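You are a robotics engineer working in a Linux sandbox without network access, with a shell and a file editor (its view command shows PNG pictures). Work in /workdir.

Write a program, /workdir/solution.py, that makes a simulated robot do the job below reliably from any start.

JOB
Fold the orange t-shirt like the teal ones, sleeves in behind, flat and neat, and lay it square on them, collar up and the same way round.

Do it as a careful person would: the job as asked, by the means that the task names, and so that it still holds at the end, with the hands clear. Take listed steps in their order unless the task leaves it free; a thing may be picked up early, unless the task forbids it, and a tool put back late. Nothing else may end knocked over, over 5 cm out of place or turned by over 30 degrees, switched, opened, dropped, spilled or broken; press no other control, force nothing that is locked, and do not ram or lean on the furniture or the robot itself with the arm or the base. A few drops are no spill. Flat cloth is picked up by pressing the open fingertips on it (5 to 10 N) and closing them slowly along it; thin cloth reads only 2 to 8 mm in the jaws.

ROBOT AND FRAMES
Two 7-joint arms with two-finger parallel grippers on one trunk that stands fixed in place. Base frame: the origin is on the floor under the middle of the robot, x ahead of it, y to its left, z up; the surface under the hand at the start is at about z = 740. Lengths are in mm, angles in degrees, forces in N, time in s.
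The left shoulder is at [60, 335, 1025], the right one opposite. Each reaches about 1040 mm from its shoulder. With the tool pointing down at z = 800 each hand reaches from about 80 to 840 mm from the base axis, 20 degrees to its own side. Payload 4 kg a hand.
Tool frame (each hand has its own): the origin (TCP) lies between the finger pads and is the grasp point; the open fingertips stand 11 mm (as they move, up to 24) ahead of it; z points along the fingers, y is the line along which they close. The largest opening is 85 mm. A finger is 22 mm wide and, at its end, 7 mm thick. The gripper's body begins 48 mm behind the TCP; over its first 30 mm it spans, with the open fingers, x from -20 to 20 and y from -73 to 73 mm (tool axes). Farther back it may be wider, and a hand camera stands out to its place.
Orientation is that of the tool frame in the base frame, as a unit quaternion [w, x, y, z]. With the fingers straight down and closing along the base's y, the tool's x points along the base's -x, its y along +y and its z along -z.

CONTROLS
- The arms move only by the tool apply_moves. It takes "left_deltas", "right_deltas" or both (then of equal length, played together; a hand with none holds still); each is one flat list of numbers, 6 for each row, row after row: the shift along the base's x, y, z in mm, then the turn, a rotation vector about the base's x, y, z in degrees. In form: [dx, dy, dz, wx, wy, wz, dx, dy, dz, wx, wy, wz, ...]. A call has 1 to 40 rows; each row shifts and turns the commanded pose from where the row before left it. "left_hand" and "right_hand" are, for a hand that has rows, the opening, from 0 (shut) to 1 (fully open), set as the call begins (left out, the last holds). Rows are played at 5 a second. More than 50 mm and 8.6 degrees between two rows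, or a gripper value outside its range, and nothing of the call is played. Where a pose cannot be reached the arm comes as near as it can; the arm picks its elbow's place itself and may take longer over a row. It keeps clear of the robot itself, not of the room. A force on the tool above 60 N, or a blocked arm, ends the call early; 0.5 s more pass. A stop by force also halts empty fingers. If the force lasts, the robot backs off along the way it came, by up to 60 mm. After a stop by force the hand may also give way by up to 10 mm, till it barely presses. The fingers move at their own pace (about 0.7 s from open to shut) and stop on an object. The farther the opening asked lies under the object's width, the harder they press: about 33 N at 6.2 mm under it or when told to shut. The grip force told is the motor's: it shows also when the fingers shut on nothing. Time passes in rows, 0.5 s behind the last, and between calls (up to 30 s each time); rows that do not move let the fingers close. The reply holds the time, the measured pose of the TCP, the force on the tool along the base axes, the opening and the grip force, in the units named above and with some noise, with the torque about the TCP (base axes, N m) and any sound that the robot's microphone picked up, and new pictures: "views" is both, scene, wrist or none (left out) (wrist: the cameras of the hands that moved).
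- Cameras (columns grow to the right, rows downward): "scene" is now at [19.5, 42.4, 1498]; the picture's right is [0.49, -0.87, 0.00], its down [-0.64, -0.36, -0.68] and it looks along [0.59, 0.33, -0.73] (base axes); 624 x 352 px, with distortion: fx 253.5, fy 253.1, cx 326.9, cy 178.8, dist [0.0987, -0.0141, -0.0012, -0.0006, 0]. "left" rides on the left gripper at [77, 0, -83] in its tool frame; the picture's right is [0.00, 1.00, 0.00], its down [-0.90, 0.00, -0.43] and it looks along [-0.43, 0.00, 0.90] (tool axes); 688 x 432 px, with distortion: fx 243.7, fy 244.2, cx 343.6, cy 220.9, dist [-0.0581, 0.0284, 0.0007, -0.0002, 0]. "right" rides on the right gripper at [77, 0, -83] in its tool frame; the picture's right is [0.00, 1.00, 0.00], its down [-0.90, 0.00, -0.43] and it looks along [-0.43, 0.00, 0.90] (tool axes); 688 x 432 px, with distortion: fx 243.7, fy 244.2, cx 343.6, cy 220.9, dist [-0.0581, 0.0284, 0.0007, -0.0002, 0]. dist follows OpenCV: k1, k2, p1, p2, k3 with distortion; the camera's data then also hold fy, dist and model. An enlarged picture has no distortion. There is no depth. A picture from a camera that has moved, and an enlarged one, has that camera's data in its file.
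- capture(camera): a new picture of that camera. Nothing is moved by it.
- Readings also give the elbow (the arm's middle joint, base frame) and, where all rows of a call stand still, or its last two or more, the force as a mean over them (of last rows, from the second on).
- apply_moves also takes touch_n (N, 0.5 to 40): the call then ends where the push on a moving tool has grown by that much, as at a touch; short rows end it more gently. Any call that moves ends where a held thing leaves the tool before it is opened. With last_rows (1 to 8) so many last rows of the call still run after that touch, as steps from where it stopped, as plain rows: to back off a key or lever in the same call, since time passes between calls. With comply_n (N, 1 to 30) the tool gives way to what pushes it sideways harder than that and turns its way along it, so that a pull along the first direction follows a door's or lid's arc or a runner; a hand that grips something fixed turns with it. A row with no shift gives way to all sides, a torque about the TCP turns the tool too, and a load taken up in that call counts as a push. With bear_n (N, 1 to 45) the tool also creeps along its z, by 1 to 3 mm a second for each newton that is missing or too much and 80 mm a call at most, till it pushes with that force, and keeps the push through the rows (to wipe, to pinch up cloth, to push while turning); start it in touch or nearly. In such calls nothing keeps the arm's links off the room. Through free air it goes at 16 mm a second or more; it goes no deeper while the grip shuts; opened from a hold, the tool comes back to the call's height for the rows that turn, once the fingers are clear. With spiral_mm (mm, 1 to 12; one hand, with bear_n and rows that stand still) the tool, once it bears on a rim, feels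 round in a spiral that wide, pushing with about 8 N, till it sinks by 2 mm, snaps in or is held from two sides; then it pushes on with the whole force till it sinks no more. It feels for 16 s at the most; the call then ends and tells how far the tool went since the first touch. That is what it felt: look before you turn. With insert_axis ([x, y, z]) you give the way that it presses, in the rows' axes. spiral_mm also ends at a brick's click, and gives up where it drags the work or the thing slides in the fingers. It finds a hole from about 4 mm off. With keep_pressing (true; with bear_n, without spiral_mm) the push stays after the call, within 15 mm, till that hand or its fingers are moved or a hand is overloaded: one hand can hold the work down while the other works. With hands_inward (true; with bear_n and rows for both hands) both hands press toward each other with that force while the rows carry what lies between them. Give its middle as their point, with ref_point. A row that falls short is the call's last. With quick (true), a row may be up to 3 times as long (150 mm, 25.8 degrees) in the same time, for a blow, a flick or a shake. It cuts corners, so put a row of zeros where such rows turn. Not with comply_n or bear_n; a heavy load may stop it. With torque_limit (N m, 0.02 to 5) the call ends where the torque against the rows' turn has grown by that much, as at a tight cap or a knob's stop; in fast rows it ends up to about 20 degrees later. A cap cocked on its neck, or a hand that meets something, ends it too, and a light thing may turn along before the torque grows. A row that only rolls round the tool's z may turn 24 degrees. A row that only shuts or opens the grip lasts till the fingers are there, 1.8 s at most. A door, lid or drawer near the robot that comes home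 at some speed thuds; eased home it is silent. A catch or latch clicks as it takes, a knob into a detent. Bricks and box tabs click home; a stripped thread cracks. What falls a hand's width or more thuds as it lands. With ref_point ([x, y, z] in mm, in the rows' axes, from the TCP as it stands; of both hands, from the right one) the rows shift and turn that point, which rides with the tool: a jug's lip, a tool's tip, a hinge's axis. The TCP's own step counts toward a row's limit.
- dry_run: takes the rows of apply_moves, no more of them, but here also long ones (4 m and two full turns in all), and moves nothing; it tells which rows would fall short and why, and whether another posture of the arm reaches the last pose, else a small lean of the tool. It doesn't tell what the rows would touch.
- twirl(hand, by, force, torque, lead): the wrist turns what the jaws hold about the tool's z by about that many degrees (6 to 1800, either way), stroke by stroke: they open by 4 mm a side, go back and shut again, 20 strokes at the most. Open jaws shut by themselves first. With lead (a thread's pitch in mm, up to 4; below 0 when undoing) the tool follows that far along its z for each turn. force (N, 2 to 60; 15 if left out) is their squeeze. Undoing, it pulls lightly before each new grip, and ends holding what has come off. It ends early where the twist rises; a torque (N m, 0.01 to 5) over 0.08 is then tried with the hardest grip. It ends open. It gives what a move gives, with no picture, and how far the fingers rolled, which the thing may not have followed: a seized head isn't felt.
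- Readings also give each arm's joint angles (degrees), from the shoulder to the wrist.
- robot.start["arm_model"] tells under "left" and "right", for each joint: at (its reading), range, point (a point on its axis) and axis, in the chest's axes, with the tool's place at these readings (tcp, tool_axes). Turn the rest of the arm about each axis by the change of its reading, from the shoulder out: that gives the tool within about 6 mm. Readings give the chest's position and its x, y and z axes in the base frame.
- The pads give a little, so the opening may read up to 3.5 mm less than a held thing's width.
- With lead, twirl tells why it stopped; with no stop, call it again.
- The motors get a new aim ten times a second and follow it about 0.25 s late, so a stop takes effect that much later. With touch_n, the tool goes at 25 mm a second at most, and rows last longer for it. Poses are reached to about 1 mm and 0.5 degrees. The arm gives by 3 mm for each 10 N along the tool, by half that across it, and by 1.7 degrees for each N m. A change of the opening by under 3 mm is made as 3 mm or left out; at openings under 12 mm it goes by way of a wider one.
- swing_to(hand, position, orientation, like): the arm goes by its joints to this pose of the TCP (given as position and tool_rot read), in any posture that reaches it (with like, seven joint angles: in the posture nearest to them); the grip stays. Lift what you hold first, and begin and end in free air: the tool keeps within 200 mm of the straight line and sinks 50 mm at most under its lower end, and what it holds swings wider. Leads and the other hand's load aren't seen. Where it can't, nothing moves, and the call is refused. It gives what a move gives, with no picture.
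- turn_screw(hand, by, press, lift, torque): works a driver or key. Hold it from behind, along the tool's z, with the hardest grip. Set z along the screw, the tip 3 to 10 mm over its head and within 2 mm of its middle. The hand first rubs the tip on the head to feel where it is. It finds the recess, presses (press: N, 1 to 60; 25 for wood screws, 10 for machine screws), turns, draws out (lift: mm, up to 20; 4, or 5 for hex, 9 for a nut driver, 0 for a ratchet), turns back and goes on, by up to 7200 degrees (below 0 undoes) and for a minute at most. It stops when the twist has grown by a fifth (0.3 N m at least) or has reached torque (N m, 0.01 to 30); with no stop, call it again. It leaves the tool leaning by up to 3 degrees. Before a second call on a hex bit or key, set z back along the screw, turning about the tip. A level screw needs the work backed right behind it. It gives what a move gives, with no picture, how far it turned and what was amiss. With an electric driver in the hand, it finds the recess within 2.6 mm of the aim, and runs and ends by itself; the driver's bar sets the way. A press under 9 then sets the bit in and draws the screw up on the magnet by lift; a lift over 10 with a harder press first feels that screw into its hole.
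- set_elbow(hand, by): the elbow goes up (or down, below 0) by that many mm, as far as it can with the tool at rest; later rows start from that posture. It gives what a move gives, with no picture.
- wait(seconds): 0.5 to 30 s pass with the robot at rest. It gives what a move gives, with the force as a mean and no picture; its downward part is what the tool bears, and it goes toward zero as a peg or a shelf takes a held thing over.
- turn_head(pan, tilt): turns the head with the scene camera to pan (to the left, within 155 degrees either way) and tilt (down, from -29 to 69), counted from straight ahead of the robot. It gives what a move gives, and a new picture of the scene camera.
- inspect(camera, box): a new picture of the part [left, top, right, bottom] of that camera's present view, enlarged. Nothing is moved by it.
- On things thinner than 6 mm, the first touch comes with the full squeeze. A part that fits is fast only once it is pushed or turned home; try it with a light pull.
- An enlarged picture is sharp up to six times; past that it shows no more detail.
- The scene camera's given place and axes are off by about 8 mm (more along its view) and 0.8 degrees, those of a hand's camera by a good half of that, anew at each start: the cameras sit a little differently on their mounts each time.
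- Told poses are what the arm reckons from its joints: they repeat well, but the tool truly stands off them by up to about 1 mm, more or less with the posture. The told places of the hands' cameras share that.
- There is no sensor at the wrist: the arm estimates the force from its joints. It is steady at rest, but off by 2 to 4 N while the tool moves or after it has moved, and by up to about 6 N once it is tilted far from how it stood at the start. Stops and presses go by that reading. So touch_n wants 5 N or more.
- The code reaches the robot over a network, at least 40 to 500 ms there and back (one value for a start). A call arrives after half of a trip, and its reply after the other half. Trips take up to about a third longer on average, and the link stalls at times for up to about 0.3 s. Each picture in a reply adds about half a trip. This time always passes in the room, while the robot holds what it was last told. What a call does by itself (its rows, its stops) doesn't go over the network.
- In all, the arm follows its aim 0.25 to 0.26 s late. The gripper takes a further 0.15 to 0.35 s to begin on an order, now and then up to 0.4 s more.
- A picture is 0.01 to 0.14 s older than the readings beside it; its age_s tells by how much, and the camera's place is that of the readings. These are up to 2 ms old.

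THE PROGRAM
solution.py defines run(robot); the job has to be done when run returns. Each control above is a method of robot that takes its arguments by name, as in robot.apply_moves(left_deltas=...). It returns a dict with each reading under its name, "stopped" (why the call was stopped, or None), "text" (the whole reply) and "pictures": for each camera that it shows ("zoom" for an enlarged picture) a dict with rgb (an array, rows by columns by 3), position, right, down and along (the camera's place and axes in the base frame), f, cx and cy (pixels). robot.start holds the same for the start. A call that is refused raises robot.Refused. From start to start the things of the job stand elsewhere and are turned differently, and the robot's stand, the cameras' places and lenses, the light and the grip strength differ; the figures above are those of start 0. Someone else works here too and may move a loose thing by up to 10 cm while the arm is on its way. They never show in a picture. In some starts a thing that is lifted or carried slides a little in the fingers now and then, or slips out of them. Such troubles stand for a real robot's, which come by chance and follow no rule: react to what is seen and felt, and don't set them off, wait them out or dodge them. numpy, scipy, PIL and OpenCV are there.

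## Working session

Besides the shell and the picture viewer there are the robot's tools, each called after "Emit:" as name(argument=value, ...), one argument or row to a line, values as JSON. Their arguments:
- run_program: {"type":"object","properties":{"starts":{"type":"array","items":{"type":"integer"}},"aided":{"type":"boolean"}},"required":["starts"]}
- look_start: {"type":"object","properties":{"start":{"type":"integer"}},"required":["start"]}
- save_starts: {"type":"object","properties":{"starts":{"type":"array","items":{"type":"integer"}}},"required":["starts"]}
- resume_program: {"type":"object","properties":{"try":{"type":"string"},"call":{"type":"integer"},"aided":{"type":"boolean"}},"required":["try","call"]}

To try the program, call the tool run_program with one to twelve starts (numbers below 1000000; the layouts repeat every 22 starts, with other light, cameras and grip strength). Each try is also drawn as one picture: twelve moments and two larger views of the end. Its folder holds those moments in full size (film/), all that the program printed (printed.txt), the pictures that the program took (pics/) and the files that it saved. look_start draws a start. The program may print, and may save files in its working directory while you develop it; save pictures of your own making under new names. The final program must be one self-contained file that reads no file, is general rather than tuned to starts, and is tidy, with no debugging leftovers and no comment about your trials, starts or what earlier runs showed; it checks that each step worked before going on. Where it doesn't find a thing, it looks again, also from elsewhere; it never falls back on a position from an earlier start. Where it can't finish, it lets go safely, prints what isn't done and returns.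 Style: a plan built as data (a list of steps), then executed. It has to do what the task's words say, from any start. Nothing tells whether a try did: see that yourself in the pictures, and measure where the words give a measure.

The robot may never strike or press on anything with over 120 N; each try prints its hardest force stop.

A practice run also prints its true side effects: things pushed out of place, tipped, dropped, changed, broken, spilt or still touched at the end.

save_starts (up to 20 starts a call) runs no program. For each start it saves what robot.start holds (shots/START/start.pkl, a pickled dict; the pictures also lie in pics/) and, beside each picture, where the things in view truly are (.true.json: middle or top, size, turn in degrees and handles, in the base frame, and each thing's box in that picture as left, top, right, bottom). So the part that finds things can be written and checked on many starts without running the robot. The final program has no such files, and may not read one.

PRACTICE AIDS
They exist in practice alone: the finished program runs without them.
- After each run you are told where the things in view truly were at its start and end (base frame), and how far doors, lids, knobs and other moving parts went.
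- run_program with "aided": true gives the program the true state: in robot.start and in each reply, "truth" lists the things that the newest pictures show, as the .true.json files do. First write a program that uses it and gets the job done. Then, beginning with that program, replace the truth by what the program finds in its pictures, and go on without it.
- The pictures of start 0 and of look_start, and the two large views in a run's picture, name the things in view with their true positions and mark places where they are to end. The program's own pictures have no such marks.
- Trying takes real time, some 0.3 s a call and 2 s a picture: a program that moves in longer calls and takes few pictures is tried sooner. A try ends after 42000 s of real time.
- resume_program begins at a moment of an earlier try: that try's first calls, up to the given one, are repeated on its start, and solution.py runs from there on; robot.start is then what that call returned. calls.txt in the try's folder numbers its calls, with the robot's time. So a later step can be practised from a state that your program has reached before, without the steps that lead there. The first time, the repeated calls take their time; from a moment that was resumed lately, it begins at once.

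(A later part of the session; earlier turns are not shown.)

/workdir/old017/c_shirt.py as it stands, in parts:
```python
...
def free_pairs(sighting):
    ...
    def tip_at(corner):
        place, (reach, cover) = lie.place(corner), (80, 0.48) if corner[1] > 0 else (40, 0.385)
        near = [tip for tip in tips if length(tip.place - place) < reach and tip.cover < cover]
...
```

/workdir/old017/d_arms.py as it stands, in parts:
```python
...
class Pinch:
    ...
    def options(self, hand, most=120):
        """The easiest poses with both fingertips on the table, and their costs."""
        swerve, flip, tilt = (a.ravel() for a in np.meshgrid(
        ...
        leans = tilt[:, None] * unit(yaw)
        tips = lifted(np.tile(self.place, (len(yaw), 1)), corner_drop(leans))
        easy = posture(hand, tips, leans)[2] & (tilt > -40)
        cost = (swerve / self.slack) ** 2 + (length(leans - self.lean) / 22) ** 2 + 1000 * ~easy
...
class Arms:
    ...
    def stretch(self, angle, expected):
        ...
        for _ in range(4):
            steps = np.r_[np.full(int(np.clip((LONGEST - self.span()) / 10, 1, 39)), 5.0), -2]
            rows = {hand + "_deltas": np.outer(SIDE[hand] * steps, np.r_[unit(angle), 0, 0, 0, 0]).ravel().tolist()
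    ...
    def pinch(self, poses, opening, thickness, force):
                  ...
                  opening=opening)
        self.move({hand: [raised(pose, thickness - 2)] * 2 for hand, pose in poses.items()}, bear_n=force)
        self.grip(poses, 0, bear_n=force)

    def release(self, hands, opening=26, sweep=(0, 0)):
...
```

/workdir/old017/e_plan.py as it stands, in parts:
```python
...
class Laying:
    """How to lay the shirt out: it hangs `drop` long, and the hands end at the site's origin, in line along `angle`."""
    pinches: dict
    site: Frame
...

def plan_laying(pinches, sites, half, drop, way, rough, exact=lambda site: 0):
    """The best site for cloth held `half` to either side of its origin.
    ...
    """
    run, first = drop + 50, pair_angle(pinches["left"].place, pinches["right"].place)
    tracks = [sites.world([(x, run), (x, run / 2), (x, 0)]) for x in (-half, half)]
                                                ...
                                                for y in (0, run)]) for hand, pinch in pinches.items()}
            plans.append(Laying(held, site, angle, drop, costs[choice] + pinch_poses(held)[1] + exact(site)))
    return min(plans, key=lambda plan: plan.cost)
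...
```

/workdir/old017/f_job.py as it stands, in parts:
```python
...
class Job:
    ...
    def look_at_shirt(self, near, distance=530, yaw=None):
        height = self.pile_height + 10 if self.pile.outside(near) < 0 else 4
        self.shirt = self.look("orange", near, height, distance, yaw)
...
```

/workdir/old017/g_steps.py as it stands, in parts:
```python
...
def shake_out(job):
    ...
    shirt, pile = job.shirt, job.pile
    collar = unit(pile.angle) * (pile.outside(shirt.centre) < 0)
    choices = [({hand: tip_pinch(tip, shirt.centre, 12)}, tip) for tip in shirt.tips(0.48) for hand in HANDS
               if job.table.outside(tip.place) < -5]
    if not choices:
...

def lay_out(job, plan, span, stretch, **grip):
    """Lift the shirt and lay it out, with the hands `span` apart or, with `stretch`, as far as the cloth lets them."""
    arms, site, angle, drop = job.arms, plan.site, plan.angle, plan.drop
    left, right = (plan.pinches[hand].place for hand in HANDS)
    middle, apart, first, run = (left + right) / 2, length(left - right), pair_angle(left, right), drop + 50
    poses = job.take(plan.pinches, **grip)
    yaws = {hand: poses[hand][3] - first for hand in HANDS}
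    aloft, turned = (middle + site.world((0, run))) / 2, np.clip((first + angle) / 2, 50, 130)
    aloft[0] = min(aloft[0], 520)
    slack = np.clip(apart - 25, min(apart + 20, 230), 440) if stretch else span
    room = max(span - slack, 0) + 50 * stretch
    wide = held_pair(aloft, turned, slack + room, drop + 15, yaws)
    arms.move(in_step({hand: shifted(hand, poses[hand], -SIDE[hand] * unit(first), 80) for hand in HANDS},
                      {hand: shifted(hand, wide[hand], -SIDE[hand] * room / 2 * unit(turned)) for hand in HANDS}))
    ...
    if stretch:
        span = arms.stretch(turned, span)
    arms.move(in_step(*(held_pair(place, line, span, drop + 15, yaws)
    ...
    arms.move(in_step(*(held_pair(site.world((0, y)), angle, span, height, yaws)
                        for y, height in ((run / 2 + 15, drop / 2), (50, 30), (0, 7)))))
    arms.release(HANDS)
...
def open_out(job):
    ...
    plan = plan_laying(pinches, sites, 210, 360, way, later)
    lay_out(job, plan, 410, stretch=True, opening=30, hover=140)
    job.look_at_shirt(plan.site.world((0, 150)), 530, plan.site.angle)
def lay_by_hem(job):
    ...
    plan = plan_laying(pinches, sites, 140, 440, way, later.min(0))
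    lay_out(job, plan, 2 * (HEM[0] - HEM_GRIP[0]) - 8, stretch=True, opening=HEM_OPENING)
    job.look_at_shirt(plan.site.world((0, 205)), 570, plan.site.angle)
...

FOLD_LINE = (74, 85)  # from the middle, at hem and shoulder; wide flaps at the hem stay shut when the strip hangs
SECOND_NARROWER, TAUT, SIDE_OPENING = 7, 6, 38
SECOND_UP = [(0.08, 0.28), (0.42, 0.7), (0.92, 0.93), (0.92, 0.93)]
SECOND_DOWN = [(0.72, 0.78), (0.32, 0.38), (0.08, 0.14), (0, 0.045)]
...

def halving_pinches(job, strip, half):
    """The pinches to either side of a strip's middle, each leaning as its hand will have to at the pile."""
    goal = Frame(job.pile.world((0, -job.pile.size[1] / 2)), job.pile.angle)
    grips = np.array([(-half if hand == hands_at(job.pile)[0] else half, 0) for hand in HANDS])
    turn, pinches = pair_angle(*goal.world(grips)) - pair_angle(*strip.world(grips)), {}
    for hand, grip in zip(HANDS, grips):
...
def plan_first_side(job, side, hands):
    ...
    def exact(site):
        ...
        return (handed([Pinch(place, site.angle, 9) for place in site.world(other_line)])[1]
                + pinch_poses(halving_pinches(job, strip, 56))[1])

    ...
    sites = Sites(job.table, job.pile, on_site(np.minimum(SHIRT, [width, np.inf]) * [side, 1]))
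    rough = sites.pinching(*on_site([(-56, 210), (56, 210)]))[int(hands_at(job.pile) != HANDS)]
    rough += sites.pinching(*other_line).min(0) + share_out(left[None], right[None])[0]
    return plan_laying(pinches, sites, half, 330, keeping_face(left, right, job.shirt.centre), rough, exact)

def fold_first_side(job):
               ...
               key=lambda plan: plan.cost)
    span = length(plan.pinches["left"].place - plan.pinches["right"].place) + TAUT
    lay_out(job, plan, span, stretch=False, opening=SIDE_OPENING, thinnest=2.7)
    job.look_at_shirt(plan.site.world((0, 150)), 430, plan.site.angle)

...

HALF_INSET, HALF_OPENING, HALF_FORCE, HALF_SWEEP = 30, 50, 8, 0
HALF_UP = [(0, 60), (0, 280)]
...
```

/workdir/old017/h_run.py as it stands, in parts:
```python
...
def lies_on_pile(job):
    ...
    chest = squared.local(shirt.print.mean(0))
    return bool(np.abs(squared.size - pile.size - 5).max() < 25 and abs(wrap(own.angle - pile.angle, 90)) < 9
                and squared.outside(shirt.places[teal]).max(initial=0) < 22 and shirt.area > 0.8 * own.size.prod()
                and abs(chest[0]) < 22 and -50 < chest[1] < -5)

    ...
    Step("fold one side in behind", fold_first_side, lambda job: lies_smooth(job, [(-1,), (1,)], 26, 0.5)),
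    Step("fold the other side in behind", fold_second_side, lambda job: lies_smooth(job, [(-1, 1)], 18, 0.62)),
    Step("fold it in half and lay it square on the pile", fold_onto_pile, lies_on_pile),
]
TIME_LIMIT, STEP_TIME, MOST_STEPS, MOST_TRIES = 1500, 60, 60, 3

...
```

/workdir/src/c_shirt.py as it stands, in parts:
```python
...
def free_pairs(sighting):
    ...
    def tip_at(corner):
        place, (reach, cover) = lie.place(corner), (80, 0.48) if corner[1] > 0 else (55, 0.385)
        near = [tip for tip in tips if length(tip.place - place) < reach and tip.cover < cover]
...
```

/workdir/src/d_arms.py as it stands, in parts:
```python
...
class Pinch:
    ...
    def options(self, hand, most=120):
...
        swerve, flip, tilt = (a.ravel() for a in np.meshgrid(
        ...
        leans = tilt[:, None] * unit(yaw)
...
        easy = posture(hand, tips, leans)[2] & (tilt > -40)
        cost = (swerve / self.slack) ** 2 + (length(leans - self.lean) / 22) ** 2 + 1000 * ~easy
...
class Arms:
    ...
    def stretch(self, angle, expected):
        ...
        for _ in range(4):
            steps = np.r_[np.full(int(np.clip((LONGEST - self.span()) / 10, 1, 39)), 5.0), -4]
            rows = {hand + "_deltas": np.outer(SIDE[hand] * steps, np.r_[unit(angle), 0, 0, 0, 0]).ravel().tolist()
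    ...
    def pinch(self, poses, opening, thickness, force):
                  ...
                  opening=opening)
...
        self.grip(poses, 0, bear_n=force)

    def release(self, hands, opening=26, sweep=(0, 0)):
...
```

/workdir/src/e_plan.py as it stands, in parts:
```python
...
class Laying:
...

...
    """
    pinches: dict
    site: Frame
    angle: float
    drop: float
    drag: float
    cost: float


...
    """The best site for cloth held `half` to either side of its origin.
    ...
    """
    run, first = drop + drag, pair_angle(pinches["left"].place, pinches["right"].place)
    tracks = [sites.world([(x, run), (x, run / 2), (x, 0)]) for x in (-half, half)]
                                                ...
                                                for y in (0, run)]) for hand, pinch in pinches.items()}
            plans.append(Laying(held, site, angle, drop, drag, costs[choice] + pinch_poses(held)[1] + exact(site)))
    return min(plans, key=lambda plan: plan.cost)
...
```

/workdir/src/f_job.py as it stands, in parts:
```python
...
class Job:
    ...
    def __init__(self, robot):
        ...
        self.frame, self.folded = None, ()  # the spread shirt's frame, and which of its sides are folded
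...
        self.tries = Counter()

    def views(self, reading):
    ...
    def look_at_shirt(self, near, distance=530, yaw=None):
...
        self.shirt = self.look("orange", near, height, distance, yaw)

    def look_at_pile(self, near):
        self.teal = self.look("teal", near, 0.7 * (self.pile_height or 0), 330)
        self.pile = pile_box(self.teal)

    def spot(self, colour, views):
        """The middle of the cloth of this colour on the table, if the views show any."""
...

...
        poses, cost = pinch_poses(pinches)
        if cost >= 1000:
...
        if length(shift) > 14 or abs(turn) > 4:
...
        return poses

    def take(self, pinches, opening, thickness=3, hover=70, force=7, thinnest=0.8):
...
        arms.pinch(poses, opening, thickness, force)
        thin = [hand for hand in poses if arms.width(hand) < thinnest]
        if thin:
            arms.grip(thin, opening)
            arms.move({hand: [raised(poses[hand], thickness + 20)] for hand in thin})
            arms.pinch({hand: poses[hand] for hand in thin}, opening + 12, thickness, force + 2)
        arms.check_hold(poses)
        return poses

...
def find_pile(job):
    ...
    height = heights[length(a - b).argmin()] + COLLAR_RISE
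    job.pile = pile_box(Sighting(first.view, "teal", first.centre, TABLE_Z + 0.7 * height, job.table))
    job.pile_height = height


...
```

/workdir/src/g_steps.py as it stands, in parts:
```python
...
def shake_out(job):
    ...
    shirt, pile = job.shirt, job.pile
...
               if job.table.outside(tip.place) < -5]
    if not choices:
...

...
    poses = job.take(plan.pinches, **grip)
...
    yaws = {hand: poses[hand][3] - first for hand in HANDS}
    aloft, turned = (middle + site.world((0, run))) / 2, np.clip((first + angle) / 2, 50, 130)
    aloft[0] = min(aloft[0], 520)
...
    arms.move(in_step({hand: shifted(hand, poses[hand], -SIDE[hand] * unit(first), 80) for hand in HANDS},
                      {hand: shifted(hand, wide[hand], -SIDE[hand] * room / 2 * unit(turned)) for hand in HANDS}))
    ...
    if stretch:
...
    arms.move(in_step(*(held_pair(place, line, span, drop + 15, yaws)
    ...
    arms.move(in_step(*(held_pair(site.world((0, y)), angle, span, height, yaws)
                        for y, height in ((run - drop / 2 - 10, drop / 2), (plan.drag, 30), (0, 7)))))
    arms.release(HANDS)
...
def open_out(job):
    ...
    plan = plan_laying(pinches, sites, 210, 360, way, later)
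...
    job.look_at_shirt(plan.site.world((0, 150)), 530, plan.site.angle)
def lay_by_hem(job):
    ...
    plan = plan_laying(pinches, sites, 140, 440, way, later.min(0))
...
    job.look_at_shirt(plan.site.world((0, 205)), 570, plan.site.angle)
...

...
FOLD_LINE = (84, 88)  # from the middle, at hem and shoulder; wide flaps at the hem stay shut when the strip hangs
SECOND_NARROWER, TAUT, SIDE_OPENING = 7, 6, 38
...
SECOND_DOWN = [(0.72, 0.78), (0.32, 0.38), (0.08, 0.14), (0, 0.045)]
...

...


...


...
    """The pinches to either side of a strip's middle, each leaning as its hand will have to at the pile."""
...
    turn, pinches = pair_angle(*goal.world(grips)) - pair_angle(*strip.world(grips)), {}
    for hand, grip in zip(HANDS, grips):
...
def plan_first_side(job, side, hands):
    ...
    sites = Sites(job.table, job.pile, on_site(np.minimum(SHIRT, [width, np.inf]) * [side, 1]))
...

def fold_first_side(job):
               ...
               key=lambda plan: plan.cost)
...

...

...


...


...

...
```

View /workdir/view/a.png

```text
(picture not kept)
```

```bash
cd /workdir && cp -r src old017 && cat > /tmp/e1.py <<'E'
exec(open('tools/sub.py').read())
# tilt compensation
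sub('d_arms.py','''        tips = lifted(np.tile(self.place, (len(yaw), 1)), corner_drop(leans))
''','''        tips = lifted(self.place + 0.3 * np.clip(tilt, -20, 20)[:, None] * unit(yaw), corner_drop(leans))
''')
sub('d_arms.py','''"""The easiest poses with both fingertips on the table, and their costs."""''','''"""The easiest poses with the lowest part of both fingertips on the table at the place, and their costs."""''')
sub('d_arms.py','''        self.move({hand: [raised(pose, thickness - 2)] * 2 for hand, pose in poses.items()}, bear_n=force)
        self.grip(poses, 0, bear_n=force)
''','''        sinking = [0, 0, -2, 0, 0, 0] + [0] * 6 * int(1 + thickness / 7)
        self.reading = self.robot.apply_moves(**{hand + "_deltas": sinking for hand in poses}, bear_n=force)
        self.grip(poses, 0, bear_n=force)
''')
sub('d_arms.py','5.0), -2]','5.0), -4]')
sub('c_shirt.py','else (40, 0.385)','else (55, 0.385)')
sub('f_job.py','''        self.tries = Counter()
''','''        self.slid = np.zeros(2)  # how far the robot has pushed the pile from its place
        self.tries = Counter()
''')
sub('f_job.py','self.pile_height + 10 if','self.pile_height + 16 if')
sub('f_job.py','''    def take(self, pinches, opening, thickness=3, hover=70, force=7, thinnest=0.8):
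        """Pinch the shirt if it still lies as seen, a second time where too little was caught; gives the poses."""
        arms = self.arms
        poses, cost = pinch_poses(pinches)
        if cost >= 1000:
            raise Setback("the cloth cannot be reached there")
        self.go({hand: shifted(hand, pose, up=hover) for hand, pose in poses.items()}, views="wrist")
        shift, turn = self.shirt.drift(self.views(arms.reading))
        if length(shift) > 14 or abs(turn) > 4:
            raise Setback("the shirt no longer lies where it was seen")
        arms.pinch''','''    def hover_over(self, sighting, pinches, height):
        """Bring the hands over their places on a cloth and see that it still lies as seen; gives the poses there."""
        poses, cost = pinch_poses(pinches)
        if cost >= 1000:
            raise Setback(f"the {sighting.colour} cloth cannot be reached there")
        self.go({hand: shifted(hand, pose, up=height) for hand, pose in poses.items()}, views="wrist")
        shift, turn = sighting.drift(self.views(self.arms.reading))
        if length(shift) > 14 or abs(turn) > 4:
            raise Setback(f"the {sighting.colour} cloth no longer lies where it was seen")
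        return poses

    def take(self, pinches, opening, thickness=3, hover=70, force=7, thinnest=0.8):
        """Pinch the shirt, a second time where too little was caught; gives the poses."""
        arms, poses = self.arms, self.hover_over(self.shirt, pinches, hover)
        arms.pinch''')
# laying
sub('e_plan.py','''    drop: float
    cost: float
''','''    drop: float
    drag: float
    cost: float
''')
sub('e_plan.py','''    """How to lay the shirt out: it hangs `drop` long, and the hands end at the site's origin, in line along `angle`."""
''','''    """How to lay the shirt out: it hangs `drop` long, and is drawn smooth over the last `drag` of the way.

    The hands end at the site's origin, in line along `angle`.
    """
''')
sub('e_plan.py','def plan_laying(pinches, sites, half, drop, way, rough, exact=lambda site: 0):','def plan_laying(pinches, sites, half, drop, way, rough, exact=lambda site: 0, drag=50):')
sub('e_plan.py','run, first = drop + 50,','run, first = drop + drag,')
sub('e_plan.py','Laying(held, site, angle, drop, costs','Laying(held, site, angle, drop, drag, costs')
sub('g_steps.py','''def lay_out(job, plan, span, stretch, **grip):
    """Lift the shirt and lay it out, with the hands `span` apart or, with `stretch`, as far as the cloth lets them."""
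    arms, site, angle, drop = job.arms, plan.site, plan.angle, plan.drop
    left, right = (plan.pinches[hand].place for hand in HANDS)
    middle, apart, first, run = (left + right) / 2, length(left - right), pair_angle(left, right), drop + 50
    poses = job.take(plan.pinches, **grip)
''','''def lay_out(job, plan, stretch=None, **grip):
    """Lift the shirt and lay it out; with `stretch`, the span that is expected, the hands part until the cloth pulls."""
    arms, site, angle, drop, run = job.arms, plan.site, plan.angle, plan.drop, plan.drop + plan.drag
    poses = job.take(plan.pinches, **grip)
    left, right = (poses[hand][:2] for hand in HANDS)
    middle, apart, first = (left + right) / 2, length(left - right), pair_angle(left, right)
''')
sub('g_steps.py','''    slack = np.clip(apart - 25, min(apart + 20, 230), 440) if stretch else span
    room = max(span - slack, 0) + 50 * stretch
    wide = held_pair(aloft, turned, slack + room, drop + 15, yaws)
''','''    span = np.clip(apart - 25, min(apart + 20, 230), 440) if stretch else apart + TAUT
    room = max(stretch - span, 0) + 50 if stretch else 0
    wide = held_pair(aloft, turned, span + room, drop + 15, yaws)
''')
sub('g_steps.py','span = arms.stretch(turned, span)','span = arms.stretch(turned, stretch)')
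sub('g_steps.py','((run / 2 + 15, drop / 2), (50, 30), (0, 7))','((run - drop / 2 - 10, drop / 2), (plan.drag, 30), (0, 7))')
sub('g_steps.py','lay_out(job, plan, 410, stretch=True, opening=30, hover=140)','lay_out(job, plan, stretch=410, opening=30, hover=140, thinnest=2.4)')
sub('g_steps.py','lay_out(job, plan, 2 * (HEM[0] - HEM_GRIP[0]) - 8, stretch=True, opening=HEM_OPENING)','lay_out(job, plan, stretch=2 * (HEM[0] - HEM_GRIP[0]) - 12, opening=HEM_OPENING)')
sub('g_steps.py','''    span = length(plan.pinches["left"].place - plan.pinches["right"].place) + TAUT
    lay_out(job, plan, span, stretch=False, opening=SIDE_OPENING, thinnest=2.7)
''','''    lay_out(job, plan, opening=SIDE_OPENING, thinnest=2.7)
''')
sub('g_steps.py','job.shirt.centre), rough, exact)','job.shirt.centre), rough, exact, FIRST_DRAG)')
sub('g_steps.py','halving_pinches(job, strip, 56)','halving_pinches(job, strip)')
sub('g_steps.py','on_site([(-56, 210), (56, 210)])','on_site([(-HALF_GRIP, 210), (HALF_GRIP, 210)])')
sub('g_steps.py','FOLD_LINE = (74, 85)','FIRST_DRAG = 90\nFOLD_LINE = (84, 88)')
sub('g_steps.py','SECOND_UP = [(0.08, 0.28), (0.42, 0.7), (0.92, 0.93), (0.92, 0.93)]','SECOND_UP = [(0.08, 0.28), (0.42, 0.75), (0.85, 1.12), (0.85, 1.12)]')
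sub('g_steps.py','''def halving_pinches(job, strip, half):''','''def halving_grips(pile):
    """Where the left and the right hand hold the strip, from the middle of its fold."""
    return np.array([(-HALF_GRIP if hand == hands_at(pile)[0] else HALF_GRIP, 0) for hand in HANDS])


def fold_edge(pile):
    return Frame(pile.world((0, -pile.size[1] / 2)), pile.angle)


def halving_pinches(job, strip):''')
sub('g_steps.py','''    goal = Frame(job.pile.world((0, -job.pile.size[1] / 2)), job.pile.angle)
    grips = np.array([(-half if hand == hands_at(job.pile)[0] else half, 0) for hand in HANDS])
''','''    goal, grips = fold_edge(job.pile), halving_grips(job.pile)
''')
sub('g_steps.py','''    collar = unit(pile.angle) * (pile.outside(shirt.centre) < 0)
    choices = [({hand: tip_pinch(tip, shirt.centre, 12)}, tip) for tip in shirt.tips(0.48) for hand in HANDS
''','''    collar, inset = (unit(pile.angle), 24) if pile.outside(shirt.centre) < 0 else (np.zeros(2), 12)
    choices = [({hand: tip_pinch(tip, shirt.centre, inset)}, tip) for tip in shirt.tips(0.48) for hand in HANDS
''')
s=open('src/g_steps.py').read(); s=s[:s.index('HALF_INSET, HALF_OPENING')]
s+='''HALF_GRIP, HALF_OPENING, HALF_FORCE, HALF_SWEEP = 48, 50, 8, 0
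HALF_UP = [(0, 60), (0, 280)]
HALF_DOWN = [(256, 240, 0), (228, 212, 0), (126, 135, 6), (54, 55, 16), (28, 11, 20)]


def reach_needed(job, pile):
    """How far from their shoulders the fingertips have to go to lay the shirt on a pile."""
    return max(length(lifted(fold_edge(pile).world(grip + [0, ahead]), job.pile_height + height) - SHOULDER[hand])
               for hand, grip in zip(HANDS, halving_grips(pile)) for ahead, height, _ in HALF_DOWN)


def push_pile(job, sighting, direction, distance):
    """Slide the pile along one of its axes, with the open fingers low against its side."""
    arms, pile, ahead = job.arms, job.pile, unit(direction)
    behind = pile.origin - (np.abs(pile.axes() @ ahead) @ pile.size / 2 + PUSH_GAP + 15) * ahead
    push = Pinch(behind, direction + 90, 0.1, lean=24 * ahead)
    hand = min(HANDS, key=lambda hand: push.options(hand)[1].min())
    start = raised(job.hover_over(sighting, {hand: push}, 150)[hand], -7)
    arms.move({hand: [raised(start, 20), start]}, pace=0.6)
    arms.move({hand: [shifted(hand, start, (distance + more) * ahead) for more in (PUSH_GAP - 3, PUSH_GAP)]}, pace=0.25)
    arms.move({hand: [shifted(hand, start, distance * ahead, up) for up in (5, 130)]}, pace=0.8)


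def slide_pile_near(job):
    job.look_at_pile(job.pile.origin)
    pile = job.pile
    for distance, direction in itertools.product(range(10, 300, 10), pile.angle + np.array([90, -90, 180, 0])):
        moved = replace(pile, origin=pile.origin + distance * unit(direction))
        if reach_needed(job, moved) < TIP_REACH - 15 and job.table.outside(moved.corners()).max() < -10:
            push_pile(job, job.teal, direction, distance)
            job.look_at_pile(moved.origin)
            job.slid = job.slid + job.pile.origin - pile.origin
            return
    raise Setback("the pile cannot be brought within reach")


def slide_pile_back(job):
    pile, before = job.pile, job.shirt.centre
    direction = heading(-job.slid) - wrap(heading(-job.slid) - pile.angle, 90)
    distance = -job.slid @ unit(direction)
    push_pile(job, job.shirt, direction, distance)
    job.pile = replace(pile, origin=pile.origin + distance * unit(direction))
    job.look_at_shirt(job.pile.origin, 345, pile.angle)
    job.pile = replace(pile, origin=pile.origin + job.shirt.centre - before)
    job.slid = job.slid + job.shirt.centre - before


def fold_onto_pile(job):
    """Lift the strip at its middle so that it hangs double, and lay it on the pile with the hem underneath."""
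    job.look_at_pile(job.pile.origin)
    arms, frame, pile, top = job.arms, job.frame, job.pile, job.pile_height
    if reach_needed(job, pile) > TIP_REACH:
        return
    fold = frame.world((0, frame.local(job.shirt.outline)[:, 1].max() - pile.size[1]))
    strip = Frame(np.mean([job.shirt.edge(fold, frame.angle + turn) for turn in (90, -90)], 0), frame.angle)
    poses = job.take(halving_pinches(job, strip), HALF_OPENING, 6, force=HALF_FORCE, thinnest=4)
    grips = strip.local([poses[hand][:2] for hand in HANDS])
    first = pair_angle(*strip.world(grips))
    turn = pair_angle(*pile.world(grips)) - first

    def station(at, ahead, height, tilt=0):
        """The hands over a frame, `ahead` toward the collar and with the fingers tilted that way."""
        places = at.world(grips + [0, ahead])
        placed = {hand: pose_at(hand, place, height, poses[hand][3] + pair_angle(*places) - first,
                                poses[hand][4:] @ strip.axes().T @ at.axes() + tilt * unit(at.angle))
                  for hand, place in zip(HANDS, places)}
        return {hand: raised(pose, corner_drop(pose[4:])) for hand, pose in placed.items()}

    def laying():
        return [station(fold_edge(job.pile), ahead, top + height, tilt) for ahead, height, tilt in HALF_DOWN]

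    arms.move(in_step(*(station(strip, *place) for place in HALF_UP)), pace=0.7)
    arms.check_hold(HANDS)
    start, end = strip.world((0, HALF_UP[-1][0])), fold_edge(pile).world((0, HALF_DOWN[0][0]))
    over = [station(Frame(start + share * (end - start), strip.angle + share * turn), 0, top + HALF_DOWN[0][1])
            for share in (0.25, 0.5, 0.75)]
    arms.move(in_step(*over, *2 * laying()[:1]), pace=0.8, views="wrist")
    arms.check_hold(HANDS)
    shift, twist = job.teal.drift(job.views(arms.reading))
    moved = length(shift) > 15 or abs(twist) > 6
    if moved:
        job.pile = Box(pile.origin + shift, pile.angle + twist, pile.size)
    arms.move(in_step(*laying()[0 if moved else 1:]), pace=0.56)
    arms.release(HANDS, 30, -HALF_SWEEP * unit(job.pile.angle))
    job.look_at_shirt(job.pile.origin, 345, job.pile.angle)


'''
open('src/g_steps.py','w').write(s)
sub('g_steps.py','HALF_UP = [(0, 60)','PUSH_GAP = 25\nHALF_UP = [(0, 60)')
sub('h_run.py','''    Step("fold the other side in behind", fold_second_side, lambda job: lies_smooth(job, [(-1, 1)], 18, 0.62)),
    Step("fold it in half and lay it square on the pile", fold_onto_pile, lies_on_pile),
''','''    Step("fold the other side in behind", fold_second_side, is_strip),
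    Step("have the pile within reach of both hands", slide_pile_near,
         lambda job: reach_needed(job, job.pile) <= TIP_REACH and is_strip(job)),
    Step("fold the shirt in half and lay it square on the pile", fold_onto_pile, lies_on_pile),
    Step("leave the pile in its place", slide_pile_back, lambda job: length(job.slid) < 25 and lies_on_pile(job)),
''')
sub('h_run.py','''def lies_on_pile(job):''','''def is_strip(job):
    return lies_smooth(job, [(-1, 1)], 18, 0.62)


def lies_on_pile(job):''')
sub('h_run.py','''np.abs(squared.size - pile.size - 5).max() < 25''','''np.abs(squared.size - pile.size - 7).max() < 24''')
sub('h_run.py','abs(chest[0]) < 22','abs(chest[0] - 7) < 22')
sub('h_run.py','1500, 60, 60, 3','1500, 45, 60, 4')
E
python3 /tmp/e1.py && cat > src/y_exp.py <<'E'
P.update(cap=330)
E
sh tools/build.sh && cat tools/sub.py
```

```text
1641 solution.py
def sub(path, a, b):
    path='/workdir/src/'+path if '/' not in path else path
    s=open(path).read(); assert s.count(a)==1,(path,a,s.count(a)); open(path,'w').write(s.replace(a,b))
```

```bash
cd /workdir && cat > /tmp/e2.py <<'E'
exec(open('tools/sub.py').read())
sub('f_job.py','''        height = self.pile_height + 16 if self.pile.outside(near) < 0 else 4
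        self.shirt = self.look("orange", near, height, distance, yaw)
''','''        on_pile = self.pile.outside(near) < 0
        self.shirt = self.look("orange", near, self.pile_height + 16 if on_pile else 4, distance, yaw)
        if not on_pile:
            self.follow_pile(self.views(self.robot.capture(camera="scene")))
''')
sub('f_job.py','''    def spot(self, colour, views):''','''    def follow_pile(self, views):
        """Whether these views show that the pile has moved since it was measured; if so, notes where to."""
        (shift, turn), measured = self.teal.drift(views), pile_box(self.teal)
        moved = length(shift) > 15 or abs(turn) > 6
        if moved:
            self.pile = Box(measured.origin + shift, measured.angle + turn, measured.size)
        return moved

    def spot(self, colour, views):''')
sub('f_job.py','''    job.pile = pile_box(Sighting(first.view, "teal", first.centre, TABLE_Z + 0.7 * height, job.table))
    job.pile_height = height
''','''    job.teal = Sighting(first.view, "teal", first.centre, TABLE_Z + 0.7 * height, job.table)
    job.pile, job.pile_height = pile_box(job.teal), height
''')
sub('f_job.py','''        self.teal = self.look("teal", near, 0.7 * (self.pile_height or 0), 330)
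        self.pile = pile_box(self.teal)
''','''        teal = self.look("teal", near, 0.7 * (self.pile_height or 0), 330)
        self.teal, self.pile = teal, pile_box(teal)
''')
sub('g_steps.py','''    shift, twist = job.teal.drift(job.views(arms.reading))
    moved = length(shift) > 15 or abs(twist) > 6
    if moved:
        job.pile = Box(pile.origin + shift, pile.angle + twist, pile.size)
''','''    moved = job.follow_pile(job.views(arms.reading))
    if reach_needed(job, job.pile) > TIP_REACH + 10:
        raise Setback("the pile has been moved out of reach")
''')
sub('x_dev.py','''PRINT.corners() - [0, 325])}[k]''','''PRINT.corners() - [0, 325])}[k.replace("slide_pile_back", "fold_onto_pile")]''')
sub('x_dev.py','''z=792 if k == "fold_onto_pile" else 744''','''z=798 if "pile" in k else 744''')
sub('x_dev.py','''if pile and pile.outside(p[:2]) < 20 else''','''if pile and (pile.outside(p[:2]) < 20 or "slide" in STEP[0]) else''')
E
python3 /tmp/e2.py && cat > src/y_exp.py <<'E'
P.update(cap=330)
def _t(job):
    STEP[0] = "slide"
    log("reach", reach_needed(job, job.pile))
    slide_pile_near(job); log("slid", job.slid, job.pile, reach_needed(job, job.pile))
    pile = job.pile
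    direction = heading(-job.slid) - wrap(heading(-job.slid) - pile.angle, 90)
    push_pile(job, job.teal, direction, -job.slid @ unit(direction)); job.look_at_pile(pile.origin - job.slid); log(job.pile)
    raise Halt("end")
AFTER["find_pile"] = _t
E
sh tools/build.sh && cat > /tmp/t2.py <<'E'
exec(open('/workdir/tools/looks.py').read().split("if __name__")[0])
import copy
for k in (0,2,9,16):
    d=f'017_start{k}'; r=recs(d,'teal')[-1]; T=Box(np.array(r['table'][0]),r['table'][1],np.array(r['table'][2]))
    s=Sighting(r['zview'],'teal',r['near'],770,T)
    sc=sorted(glob.glob(f'/workdir/runs/{d}/pics/*scene.png'))[2:]
    print(k,'scene',[ (lambda a:(a[0].astype(int).tolist(),int(a[1])))(s.drift([V(p,r['mounts'])])) for p in sc[::2]])
    z=sorted(glob.glob(f'/workdir/runs/{d}/pics/*zoom.png')); steps=[pickle.load(open(p,'rb'))['step'] for p in sorted(glob.glob(f'/workdir/runs/{d}/look*.pkl'))]
    i=steps.index('fold_onto_pile')+1; a,b=(int(os.path.basename(p)[:3]) for p in z[i:i+2])
    ns=[n for n in range(a,b) if os.path.exists(f'/workdir/runs/{d}/pics/{n:03d}_left.png') and os.path.exists(f'/workdir/runs/{d}/pics/{n:03d}_right.png') and not os.path.exists(f'/workdir/runs/{d}/pics/{n:03d}_scene.png')]
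    vs=[V(f'/workdir/runs/{d}/pics/{ns[-1]:03d}_{h}.png',r['mounts']) for h in HANDS]
    for off in ([0,0],[60,0],[-60,0],[0,80],[0,-80],[-30,30]):
        t=copy.copy(s); t.places=s.places-off; t.centre=s.centre-off; t.corner=s.corner-off
        t0=time.time(); print('  ',off,'wrist',t.drift(vs),'scene',t.drift([V(sc[0],r['mounts'])]),'%.2f'%(time.time()-t0))
E
python3 /tmp/t2.py
```

```text
1659 solution.py
0 scene [([-4, 0], 0), ([-4, 0], 0), ([-4, 0], 0), ([-4, 0], 0), ([-4, 0], 0), ([-4, 0], 0), ([-8, 4], 0), ([28, -128], 0), ([-4, 0], 0), ([-4, 0], 0), ([-28, -4], 0)]
   [0, 0] wrist (array([0., 0.]), np.float64(0.0)) scene (array([-4.,  0.]), np.float64(0.0)) 0.21
   [60, 0] wrist (array([60.,  0.]), np.float64(0.0)) scene (array([56.,  0.]), np.float64(0.0)) 0.27
   [-60, 0] wrist (array([-60.,   0.]), np.float64(0.0)) scene (array([-64.,   0.]), np.float64(0.0)) 0.33
   [0, 80] wrist (array([ 0., 80.]), np.float64(0.0)) scene (array([-4., 80.]), np.float64(0.0)) 0.25
   [0, -80] wrist (array([  0., -80.]), np.float64(0.0)) scene (array([ -4., -80.]), np.float64(0.0)) 0.30
   [-30, 30] wrist (array([-28.,  32.]), np.float64(0.0)) scene (array([-36.,  32.]), np.float64(0.0)) 0.31
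2 scene [([0, 4], 0), ([0, 0], 0), ([0, 0], 0), ([0, 0], 0), ([0, 0], 0), ([0, 0], 0), ([-8, 16], 0), ([0, 0], 0), ([0, 0], 0), ([0, 0], 0), ([-4, 12], 0), ([-4, 12], 0)]
   [0, 0] wrist (array([4., 0.]), np.float64(0.0)) scene (array([0., 4.]), np.float64(0.0)) 0.30
   [60, 0] wrist (array([64.,  0.]), np.float64(0.0)) scene (array([56.,  8.]), np.float64(0.0)) 0.26
   [-60, 0] wrist (array([-56.,   0.]), np.float64(0.0)) scene (array([-60.,   4.]), np.float64(0.0)) 0.26
   [0, 80] wrist (array([ 4., 80.]), np.float64(0.0)) scene (array([ 0., 84.]), np.float64(0.0)) 0.32
   [0, -80] wrist (array([  4., -80.]), np.float64(0.0)) scene (array([ -4., -72.]), np.float64(0.0)) 0.24
   [-30, 30] wrist (array([-28.,  32.]), np.float64(0.0)) scene (array([-32.,  36.]), np.float64(0.0)) 0.31
9 scene [([-8, 8], 0), ([-8, 8], 0), ([-8, 8], 0), ([-8, 8], 0), ([-8, 8], 0), ([-8, 8], 0), ([-8, 12], 0), ([-8, 8], 0), ([-8, 8], 0), ([-8, 8], 0)]
   [0, 0] wrist (array([0., 0.]), np.float64(0.0)) scene (array([-8.,  8.]), np.float64(0.0)) 0.35
   [60, 0] wrist (array([60.,  0.]), np.float64(0.0)) scene (array([52.,  8.]), np.float64(0.0)) 0.35
   [-60, 0] wrist (array([-56.,   0.]), np.float64(0.0)) scene (array([-68.,   8.]), np.float64(0.0)) 0.28
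   [0, 80] wrist (array([ 0., 80.]), np.float64(0.0)) scene (array([-8., 88.]), np.float64(0.0)) 0.37
   [0, -80] wrist (array([  0., -80.]), np.float64(0.0)) scene (array([ -8., -72.]), np.float64(0.0)) 0.26
   [-30, 30] wrist (array([-28.,  32.]), np.float64(0.0)) scene (array([-36.,  36.]), np.float64(0.0)) 0.24
16 scene [([-4, 0], 0), ([-4, 0], 0), ([-4, 0], 0), ([-4, 24], 0), ([-8, 12], 0), ([-4, 0], 0), ([4, 24], 0), ([-128, -128], 0), ([4, 24], -3), ([-4, -4], 0), ([0, -16], 6), ([-8, 28], 0), ([-8, 28], 0)]
   [0, 0] wrist (array([0., 0.]), np.float64(0.0)) scene (array([-4.,  0.]), np.float64(0.0)) 0.31
   [60, 0] wrist (array([60.,  0.]), np.float64(0.0)) scene (array([52., 12.]), np.float64(0.0)) 0.29
   [-60, 0] wrist (array([-60.,   0.]), np.float64(0.0)) scene (array([-64.,   4.]), np.float64(0.0)) 0.27
   [0, 80] wrist (array([ 0., 80.]), np.float64(0.0)) scene (array([-4., 80.]), np.float64(0.0)) 0.34
   [0, -80] wrist (array([  0., -80.]), np.float64(0.0)) scene (array([ -8., -68.]), np.float64(0.0)) 0.29
   [-30, 30] wrist (array([-28.,  32.]), np.float64(0.0)) scene (array([-36.,  32.]), np.float64(0.0)) 0.30
```

Emit:
run_program(
  starts=[25,38],
  aided=true,
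)

```text
start 25: the program ran to its end; ended at 61 s after 38 calls; force stops 0; side effects: none; picture: runs/018_start25/film.png
truly, at the start (base frame, mm): orange t-shirt middle [561.0, -366.0, 775.0], its own corners (two of the hem, then the upper outer ends) [[572.0, -411.0, 743.0], [574.0, -370.0, 741.0], [627.0, -312.0, 741.0], [462.0, -398.0, 741.0]], the middle of its top edge [540.0, -315.0, 746.0], 20% lying open; folded teal t-shirt middle [614.0, -637.0, 771.0], turned -67.0 degrees; folded teal t-shirt middle [622.0, -630.0, 750.0], turned -70.0 degrees
truly, at the end (base frame, mm): orange t-shirt middle [573.0, -415.0, 763.0], its own corners (two of the hem, then the upper outer ends) [[597.0, -476.0, 742.0], [584.0, -391.0, 741.0], [621.0, -310.0, 741.0], [478.0, -431.0, 741.0]], the middle of its top edge [531.0, -350.0, 754.0], 26% lying open; folded teal t-shirt middle [594.0, -634.0, 771.0], turned -69.0 degrees; folded teal t-shirt middle [608.0, -637.0, 750.0], turned -71.0 degrees
t 60.0 real 153

start 38: the program ran to its end; ended at 62 s after 37 calls; force stops 0; side effects: none; picture: runs/018_start38/film.png
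truly, at the start (base frame, mm): orange t-shirt middle [579.0, -344.0, 775.0], its own corners (two of the hem, then the upper outer ends) [[582.0, -390.0, 743.0], [591.0, -349.0, 741.0], [652.0, -301.0, 741.0], [475.0, -360.0, 741.0]], the middle of its top edge [566.0, -290.0, 746.0], 21% lying open; folded teal t-shirt middle [500.0, -735.0, 771.0], turned -82.0 degrees; folded teal t-shirt middle [511.0, -725.0, 750.0], turned -84.0 degrees
truly, at the end (base frame, mm): orange t-shirt middle [579.0, -344.0, 775.0], its own corners (two of the hem, then the upper outer ends) [[582.0, -390.0, 743.0], [591.0, -349.0, 741.0], [652.0, -301.0, 741.0], [475.0, -360.0, 741.0]], the middle of its top edge [566.0, -290.0, 746.0], 21% lying open; folded teal t-shirt middle [504.0, -690.0, 771.0], turned -73.0 degrees; folded teal t-shirt middle [514.0, -680.0, 750.0], turned -72.0 degrees
t 62.0 real 96
```

```bash
cd /workdir && for k in 25 38; do sed -n '/^PILE/,$p' runs/018_start$k/log.txt | sed "s/'name': 'folded teal t-shirt', //g; s/'size': \[189.0, 229.0, 21.0\], //g; s/'foot_top_z'/z/g" | cut -c1-260 | grep -v '^ ' | head -30; done
```

```text
PILE Box(origin=array([ 651. , -348.3]), angle=0.13408930691823526, size=array([1199.7,  700.6])) Box(origin=array([ 613. , -634.4]), angle=22.073453903198242, size=array([182.4, 222.4])) 44.0
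reach 1097.9838449654962
#16 [41s t=27.9] mv3 l:[380,350,300,3,0,0] F[0,1,2] w85.1 j3=25 e5 r:[571,-612,330,-28,0,0] F[0,1,0] w85.1 j3=10 e12 
#17 [42s t=28.9] mv2 l:[381,350,300,3,0,0] F[0,1,1] w85.1 j3=25 e5 r:[573,-612,331,-28,0,0] F[-1,2,0] w85.1 j3=10 e12 
LOOK 2 teal [ 610.7 -636.3] 37556.0 1263 [{'centre': [614.0, -637.0, 771.0], 'yaw': -67.0, 'tilt': 0, z: [761.0, 782.0]}, {'centre': [622.0, -630.0, 750.0], 'yaw': -70.0, 'tilt': 0, z: [738.0, 762.0]}]
#20 [47s t=31.6] mv6 l:[379,350,300,3,0,0] F[0,2,0] w85.1 j3=25 e4 r:[668,-757,153,-66,4,-12] F[2,0,2] w85.1 j3=32 e40 
#21 [49s t=32.6] mv2 l:[381,350,300,3,0,0] F[-1,1,0] w85.1 j3=25 e6 r:[668,-757,150,-66,4,-12] F[2,0,0] w85.1 j3=32 e43 
drift teal [0. 0.] 0.0
#22 [52s t=35.1] mv7 r:[668,-758,-5,-66,3,-7] F[2,1,1] w85.1 j3=28 e42 
#23 [57s t=37.5] mv9 r:[634,-680,-5,-66,3,-7] F[1,0,1] w85.1 j3=29 e75 
#24 [60s t=39.2] mv5 r:[643,-704,124,-66,3,-7] F[1,1,-1] w85.1 j3=30 e60 
#25 [62s t=41.1] mv6 l:[381,350,301,3,0,0] F[0,2,1] w85.1 j3=25 e5 r:[546,-562,329,-25,0,0] F[0,-1,-2] w85.1 j3=1 e-1 
#26 [63s t=42.1] mv2 l:[380,349,300,3,0,0] F[0,2,2] w85.1 j3=25 e5 r:[547,-560,330,-25,0,0] F[-1,0,0] w85.1 j3=2 e-0 
LOOK 3 teal [ 578.8 -582.7] 37940.0 1228 [{'centre': [580.0, -582.0, 771.0], 'yaw': -62.0, 'tilt': 0, z: [761.0, 782.0]}, {'centre': [592.0, -587.0, 750.0], 'yaw': -64.0, 'tilt': 0, z: [738.0, 762.0]}]
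slid [-34.7  55.7] Box(origin=array([ 579.2, -580.5]), angle=26.60646629333496, size=array([185.1, 222.3])) 1029.5151099943243
#29 [68s t=45.3] mv5 l:[380,350,300,3,0,0] F[-1,2,2] w85.1 j3=25 e4 r:[521,-467,153,-63,8,-14] F[1,1,1] w85.1 j3=70 e181 
#30 [73s t=49.1] swing_to r:[521,-468,154,-64,7,-14] F[0,0,-1] w85.1 j3=2 e0 
#31 [75s t=50.1] mv2 l:[380,351,300,3,0,0] F[-1,2,2] w85.1 j3=25 e5 r:[522,-466,152,-63,7,-15] F[1,1,-1] w85.1 j3=2 e1 
drift teal [0. 0.] 0.0
#32 [88s t=52.5] mv7 r:[523,-466,-2,-63,8,-14] F[0,0,4] w85.1 j3=9 e24 
#33 [127s t=55.0] mv9 r:[563,-545,-4,-63,7,-14] F[0,2,4] w86.0 j3=3 e4 
#34 [148s t=56.6] mv5 r:[549,-526,124,-63,7,-15] F[2,1,0] w85.1 j3=0 e-3 
#35 [151s t=59.1] mv6 l:[380,349,300,3,0,0] F[0,2,1] w85.1 j3=25 e5 r:[573,-615,330,-28,0,0] F[-1,1,0] w85.1 j3=-8 e-17 
#36 [152s t=60.0] mv1 l:[380,350,300,3,0,0] F[0,2,1] w85.1 j3=25 e5 r:[573,-615,329,-29,0,0] F[-1,1,0] w85.1 j3=-8 e-17 
LOOK 4 teal [ 593.3 -634.1] 38116.0 1247 [{'centre': [594.0, -634.0, 771.0], 'yaw': -69.0, 'tilt': 0, z: [761.0, 782.0]}, {'centre': [608.0, -637.0, 750.0], 'yaw': -71.0, 'tilt': 0, z: [738.0, 762.0]}]
Box(origin=array([ 593.6, -632.4]), angle=20.279922485351562, size=array([187.1, 221.7]))
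Traceback (most recent call last):
<run_path>.Halt: end

PILE Box(origin=array([ 650.4, -350.3]), angle=0.028383068099294664, size=array([1200.3,  700.4])) Box(origin=array([ 498.2, -732.8]), angle=7.884533405303955, size=array([182.3, 221.7])) 43.0
reach 1154.028711219612
#16 [38s t=25.8] mv3 l:[380,350,300,2,0,0] F[0,-1,0] w85.2 j3=28 e5 r:[463,-701,331,-42,0,0] F[1,0,3] w85.2 j3=19 e30 
#17 [39s t=26.8] mv2 l:[381,350,300,3,0,0] F[0,-1,0] w85.2 j3=28 e6 r:[463,-702,329,-43,0,0] F[-2,0,2] w85.2 j3=19 e31 
LOOK 2 teal [ 495.7 -734. ] 37536.0 1250 [{'centre': [500.0, -735.0, 771.0], 'yaw': -82.0, 'tilt': 0, z: [761.0, 782.0]}, {'centre': [511.0, -725.0, 750.0], 'yaw': -84.0, 'tilt': 0, z: [738.0, 762.0]}]
#20 [43s t=29.4] mv6 l:[380,350,301,3,0,0] F[0,0,0] w85.2 j3=28 e5 r:[521,-862,150,-80,0,-4] F[0,-1,2] w85.2 j3=38 e47 
#21 [45s t=30.1] mv1 l:[380,350,301,3,0,0] F[0,0,0] w85.2 j3=28 e5 r:[521,-863,150,-80,0,-4] F[0,-1,2] w85.2 j3=38 e47 
drift teal [0. 0.] 0.0
#22 [48s t=32.3] mv7 r:[520,-863,-6,-80,0,0] F[-1,1,1] w85.2 j3=36 e55 
#23 [56s t=35.7] mv14 r:[497,-720,-8,-80,0,0] F[2,0,2] w85.2 j3=34 e102 
#24 [59s t=37.2] mv5 r:[500,-744,123,-80,0,0] F[1,-3,1] w85.2 j3=38 e92 
#25 [62s t=40.0] mv7 l:[380,350,300,3,0,0] F[0,0,-1] w85.2 j3=28 e6 r:[441,-591,329,-34,0,0] F[0,0,1] w85.2 j3=9 e12 
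#26 [64s t=41.7] mv2 l:[380,350,300,3,0,0] F[0,0,-1] w85.2 j3=28 e6 r:[440,-590,330,-34,0,0] F[0,0,2] w85.2 j3=9 e12 
LOOK 3 teal [ 470.3 -617.2] 37368.0 1237 [{'centre': [474.0, -618.0, 771.0], 'yaw': -78.0, 'tilt': 0, z: [761.0, 782.0]}, {'centre': [486.0, -613.0, 750.0], 'yaw': -79.0, 'tilt': 0, z: [738.0, 762.0]}]
slid [-25.9 117. ] Box(origin=array([ 472.8, -617.2]), angle=14.025753021240234, size=array([180.7, 221.9])) 1025.4003212625603
#29 [69s t=45.1] mv10 l:[442,-497,156,-77,12,-39] F[1,1,-1] w85.2 j3=4 e2 r:[379,-846,300,-58,0,0] F[0,0,4] w85.2 j3=16 e21 
#30 [71s t=46.1] mv2 l:[443,-496,157,-76,12,-40] F[-1,1,-1] w85.2 j3=4 e3 r:[381,-846,300,-58,0,0] F[0,0,2] w85.2 j3=16 e21 
drift teal [0. 0.] 0.0
#31 [74s t=48.4] mv7 l:[443,-497,1,-75,10,-39] F[0,1,1] w85.2 j3=-0 e-6 
#32 [82s t=52.1] mv19 l:[475,-610,10,-76,24,-63] F[2,6,7] w86.1 j3=-4 e-6  left hand out of rea: row 16 (row 16: joint 4 at its end (1 is at the shoulder); short by 9.0 mm and 2.0 degrees)
#33 [87s t=55.7] mv5 l:[468,-614,130,-76,24,-64] F[1,2,-1] w85.2 j3=-2 e-8 
#34 [93s t=60.2] mv12 l:[381,351,292,3,0,0] F[-1,0,1] w85.2 j3=25 e6 r:[464,-704,330,-43,0,0] F[0,-1,2] w85.2 j3=13 e20 
#35 [95s t=62.0] mv2 l:[379,350,299,3,0,0] F[0,-1,-1] w85.2 j3=25 e5 r:[464,-702,330,-42,0,0] F[0,-1,2] w85.2 j3=13 e20 
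LOOK 4 teal [ 500.3 -689.1] 37460.0 1216 [{'centre': [504.0, -690.0, 771.0], 'yaw': -73.0, 'tilt': 0, z: [761.0, 782.0]}, {'centre': [514.0, -680.0, 750.0], 'yaw': -72.0, 'tilt': 0, z: [738.0, 762.0]}]
Box(origin=array([ 502. , -689.3]), angle=18.08428955078125, size=array([182.7, 220. ]))
Traceback (most recent call last):
<run_path>.Halt: end
```

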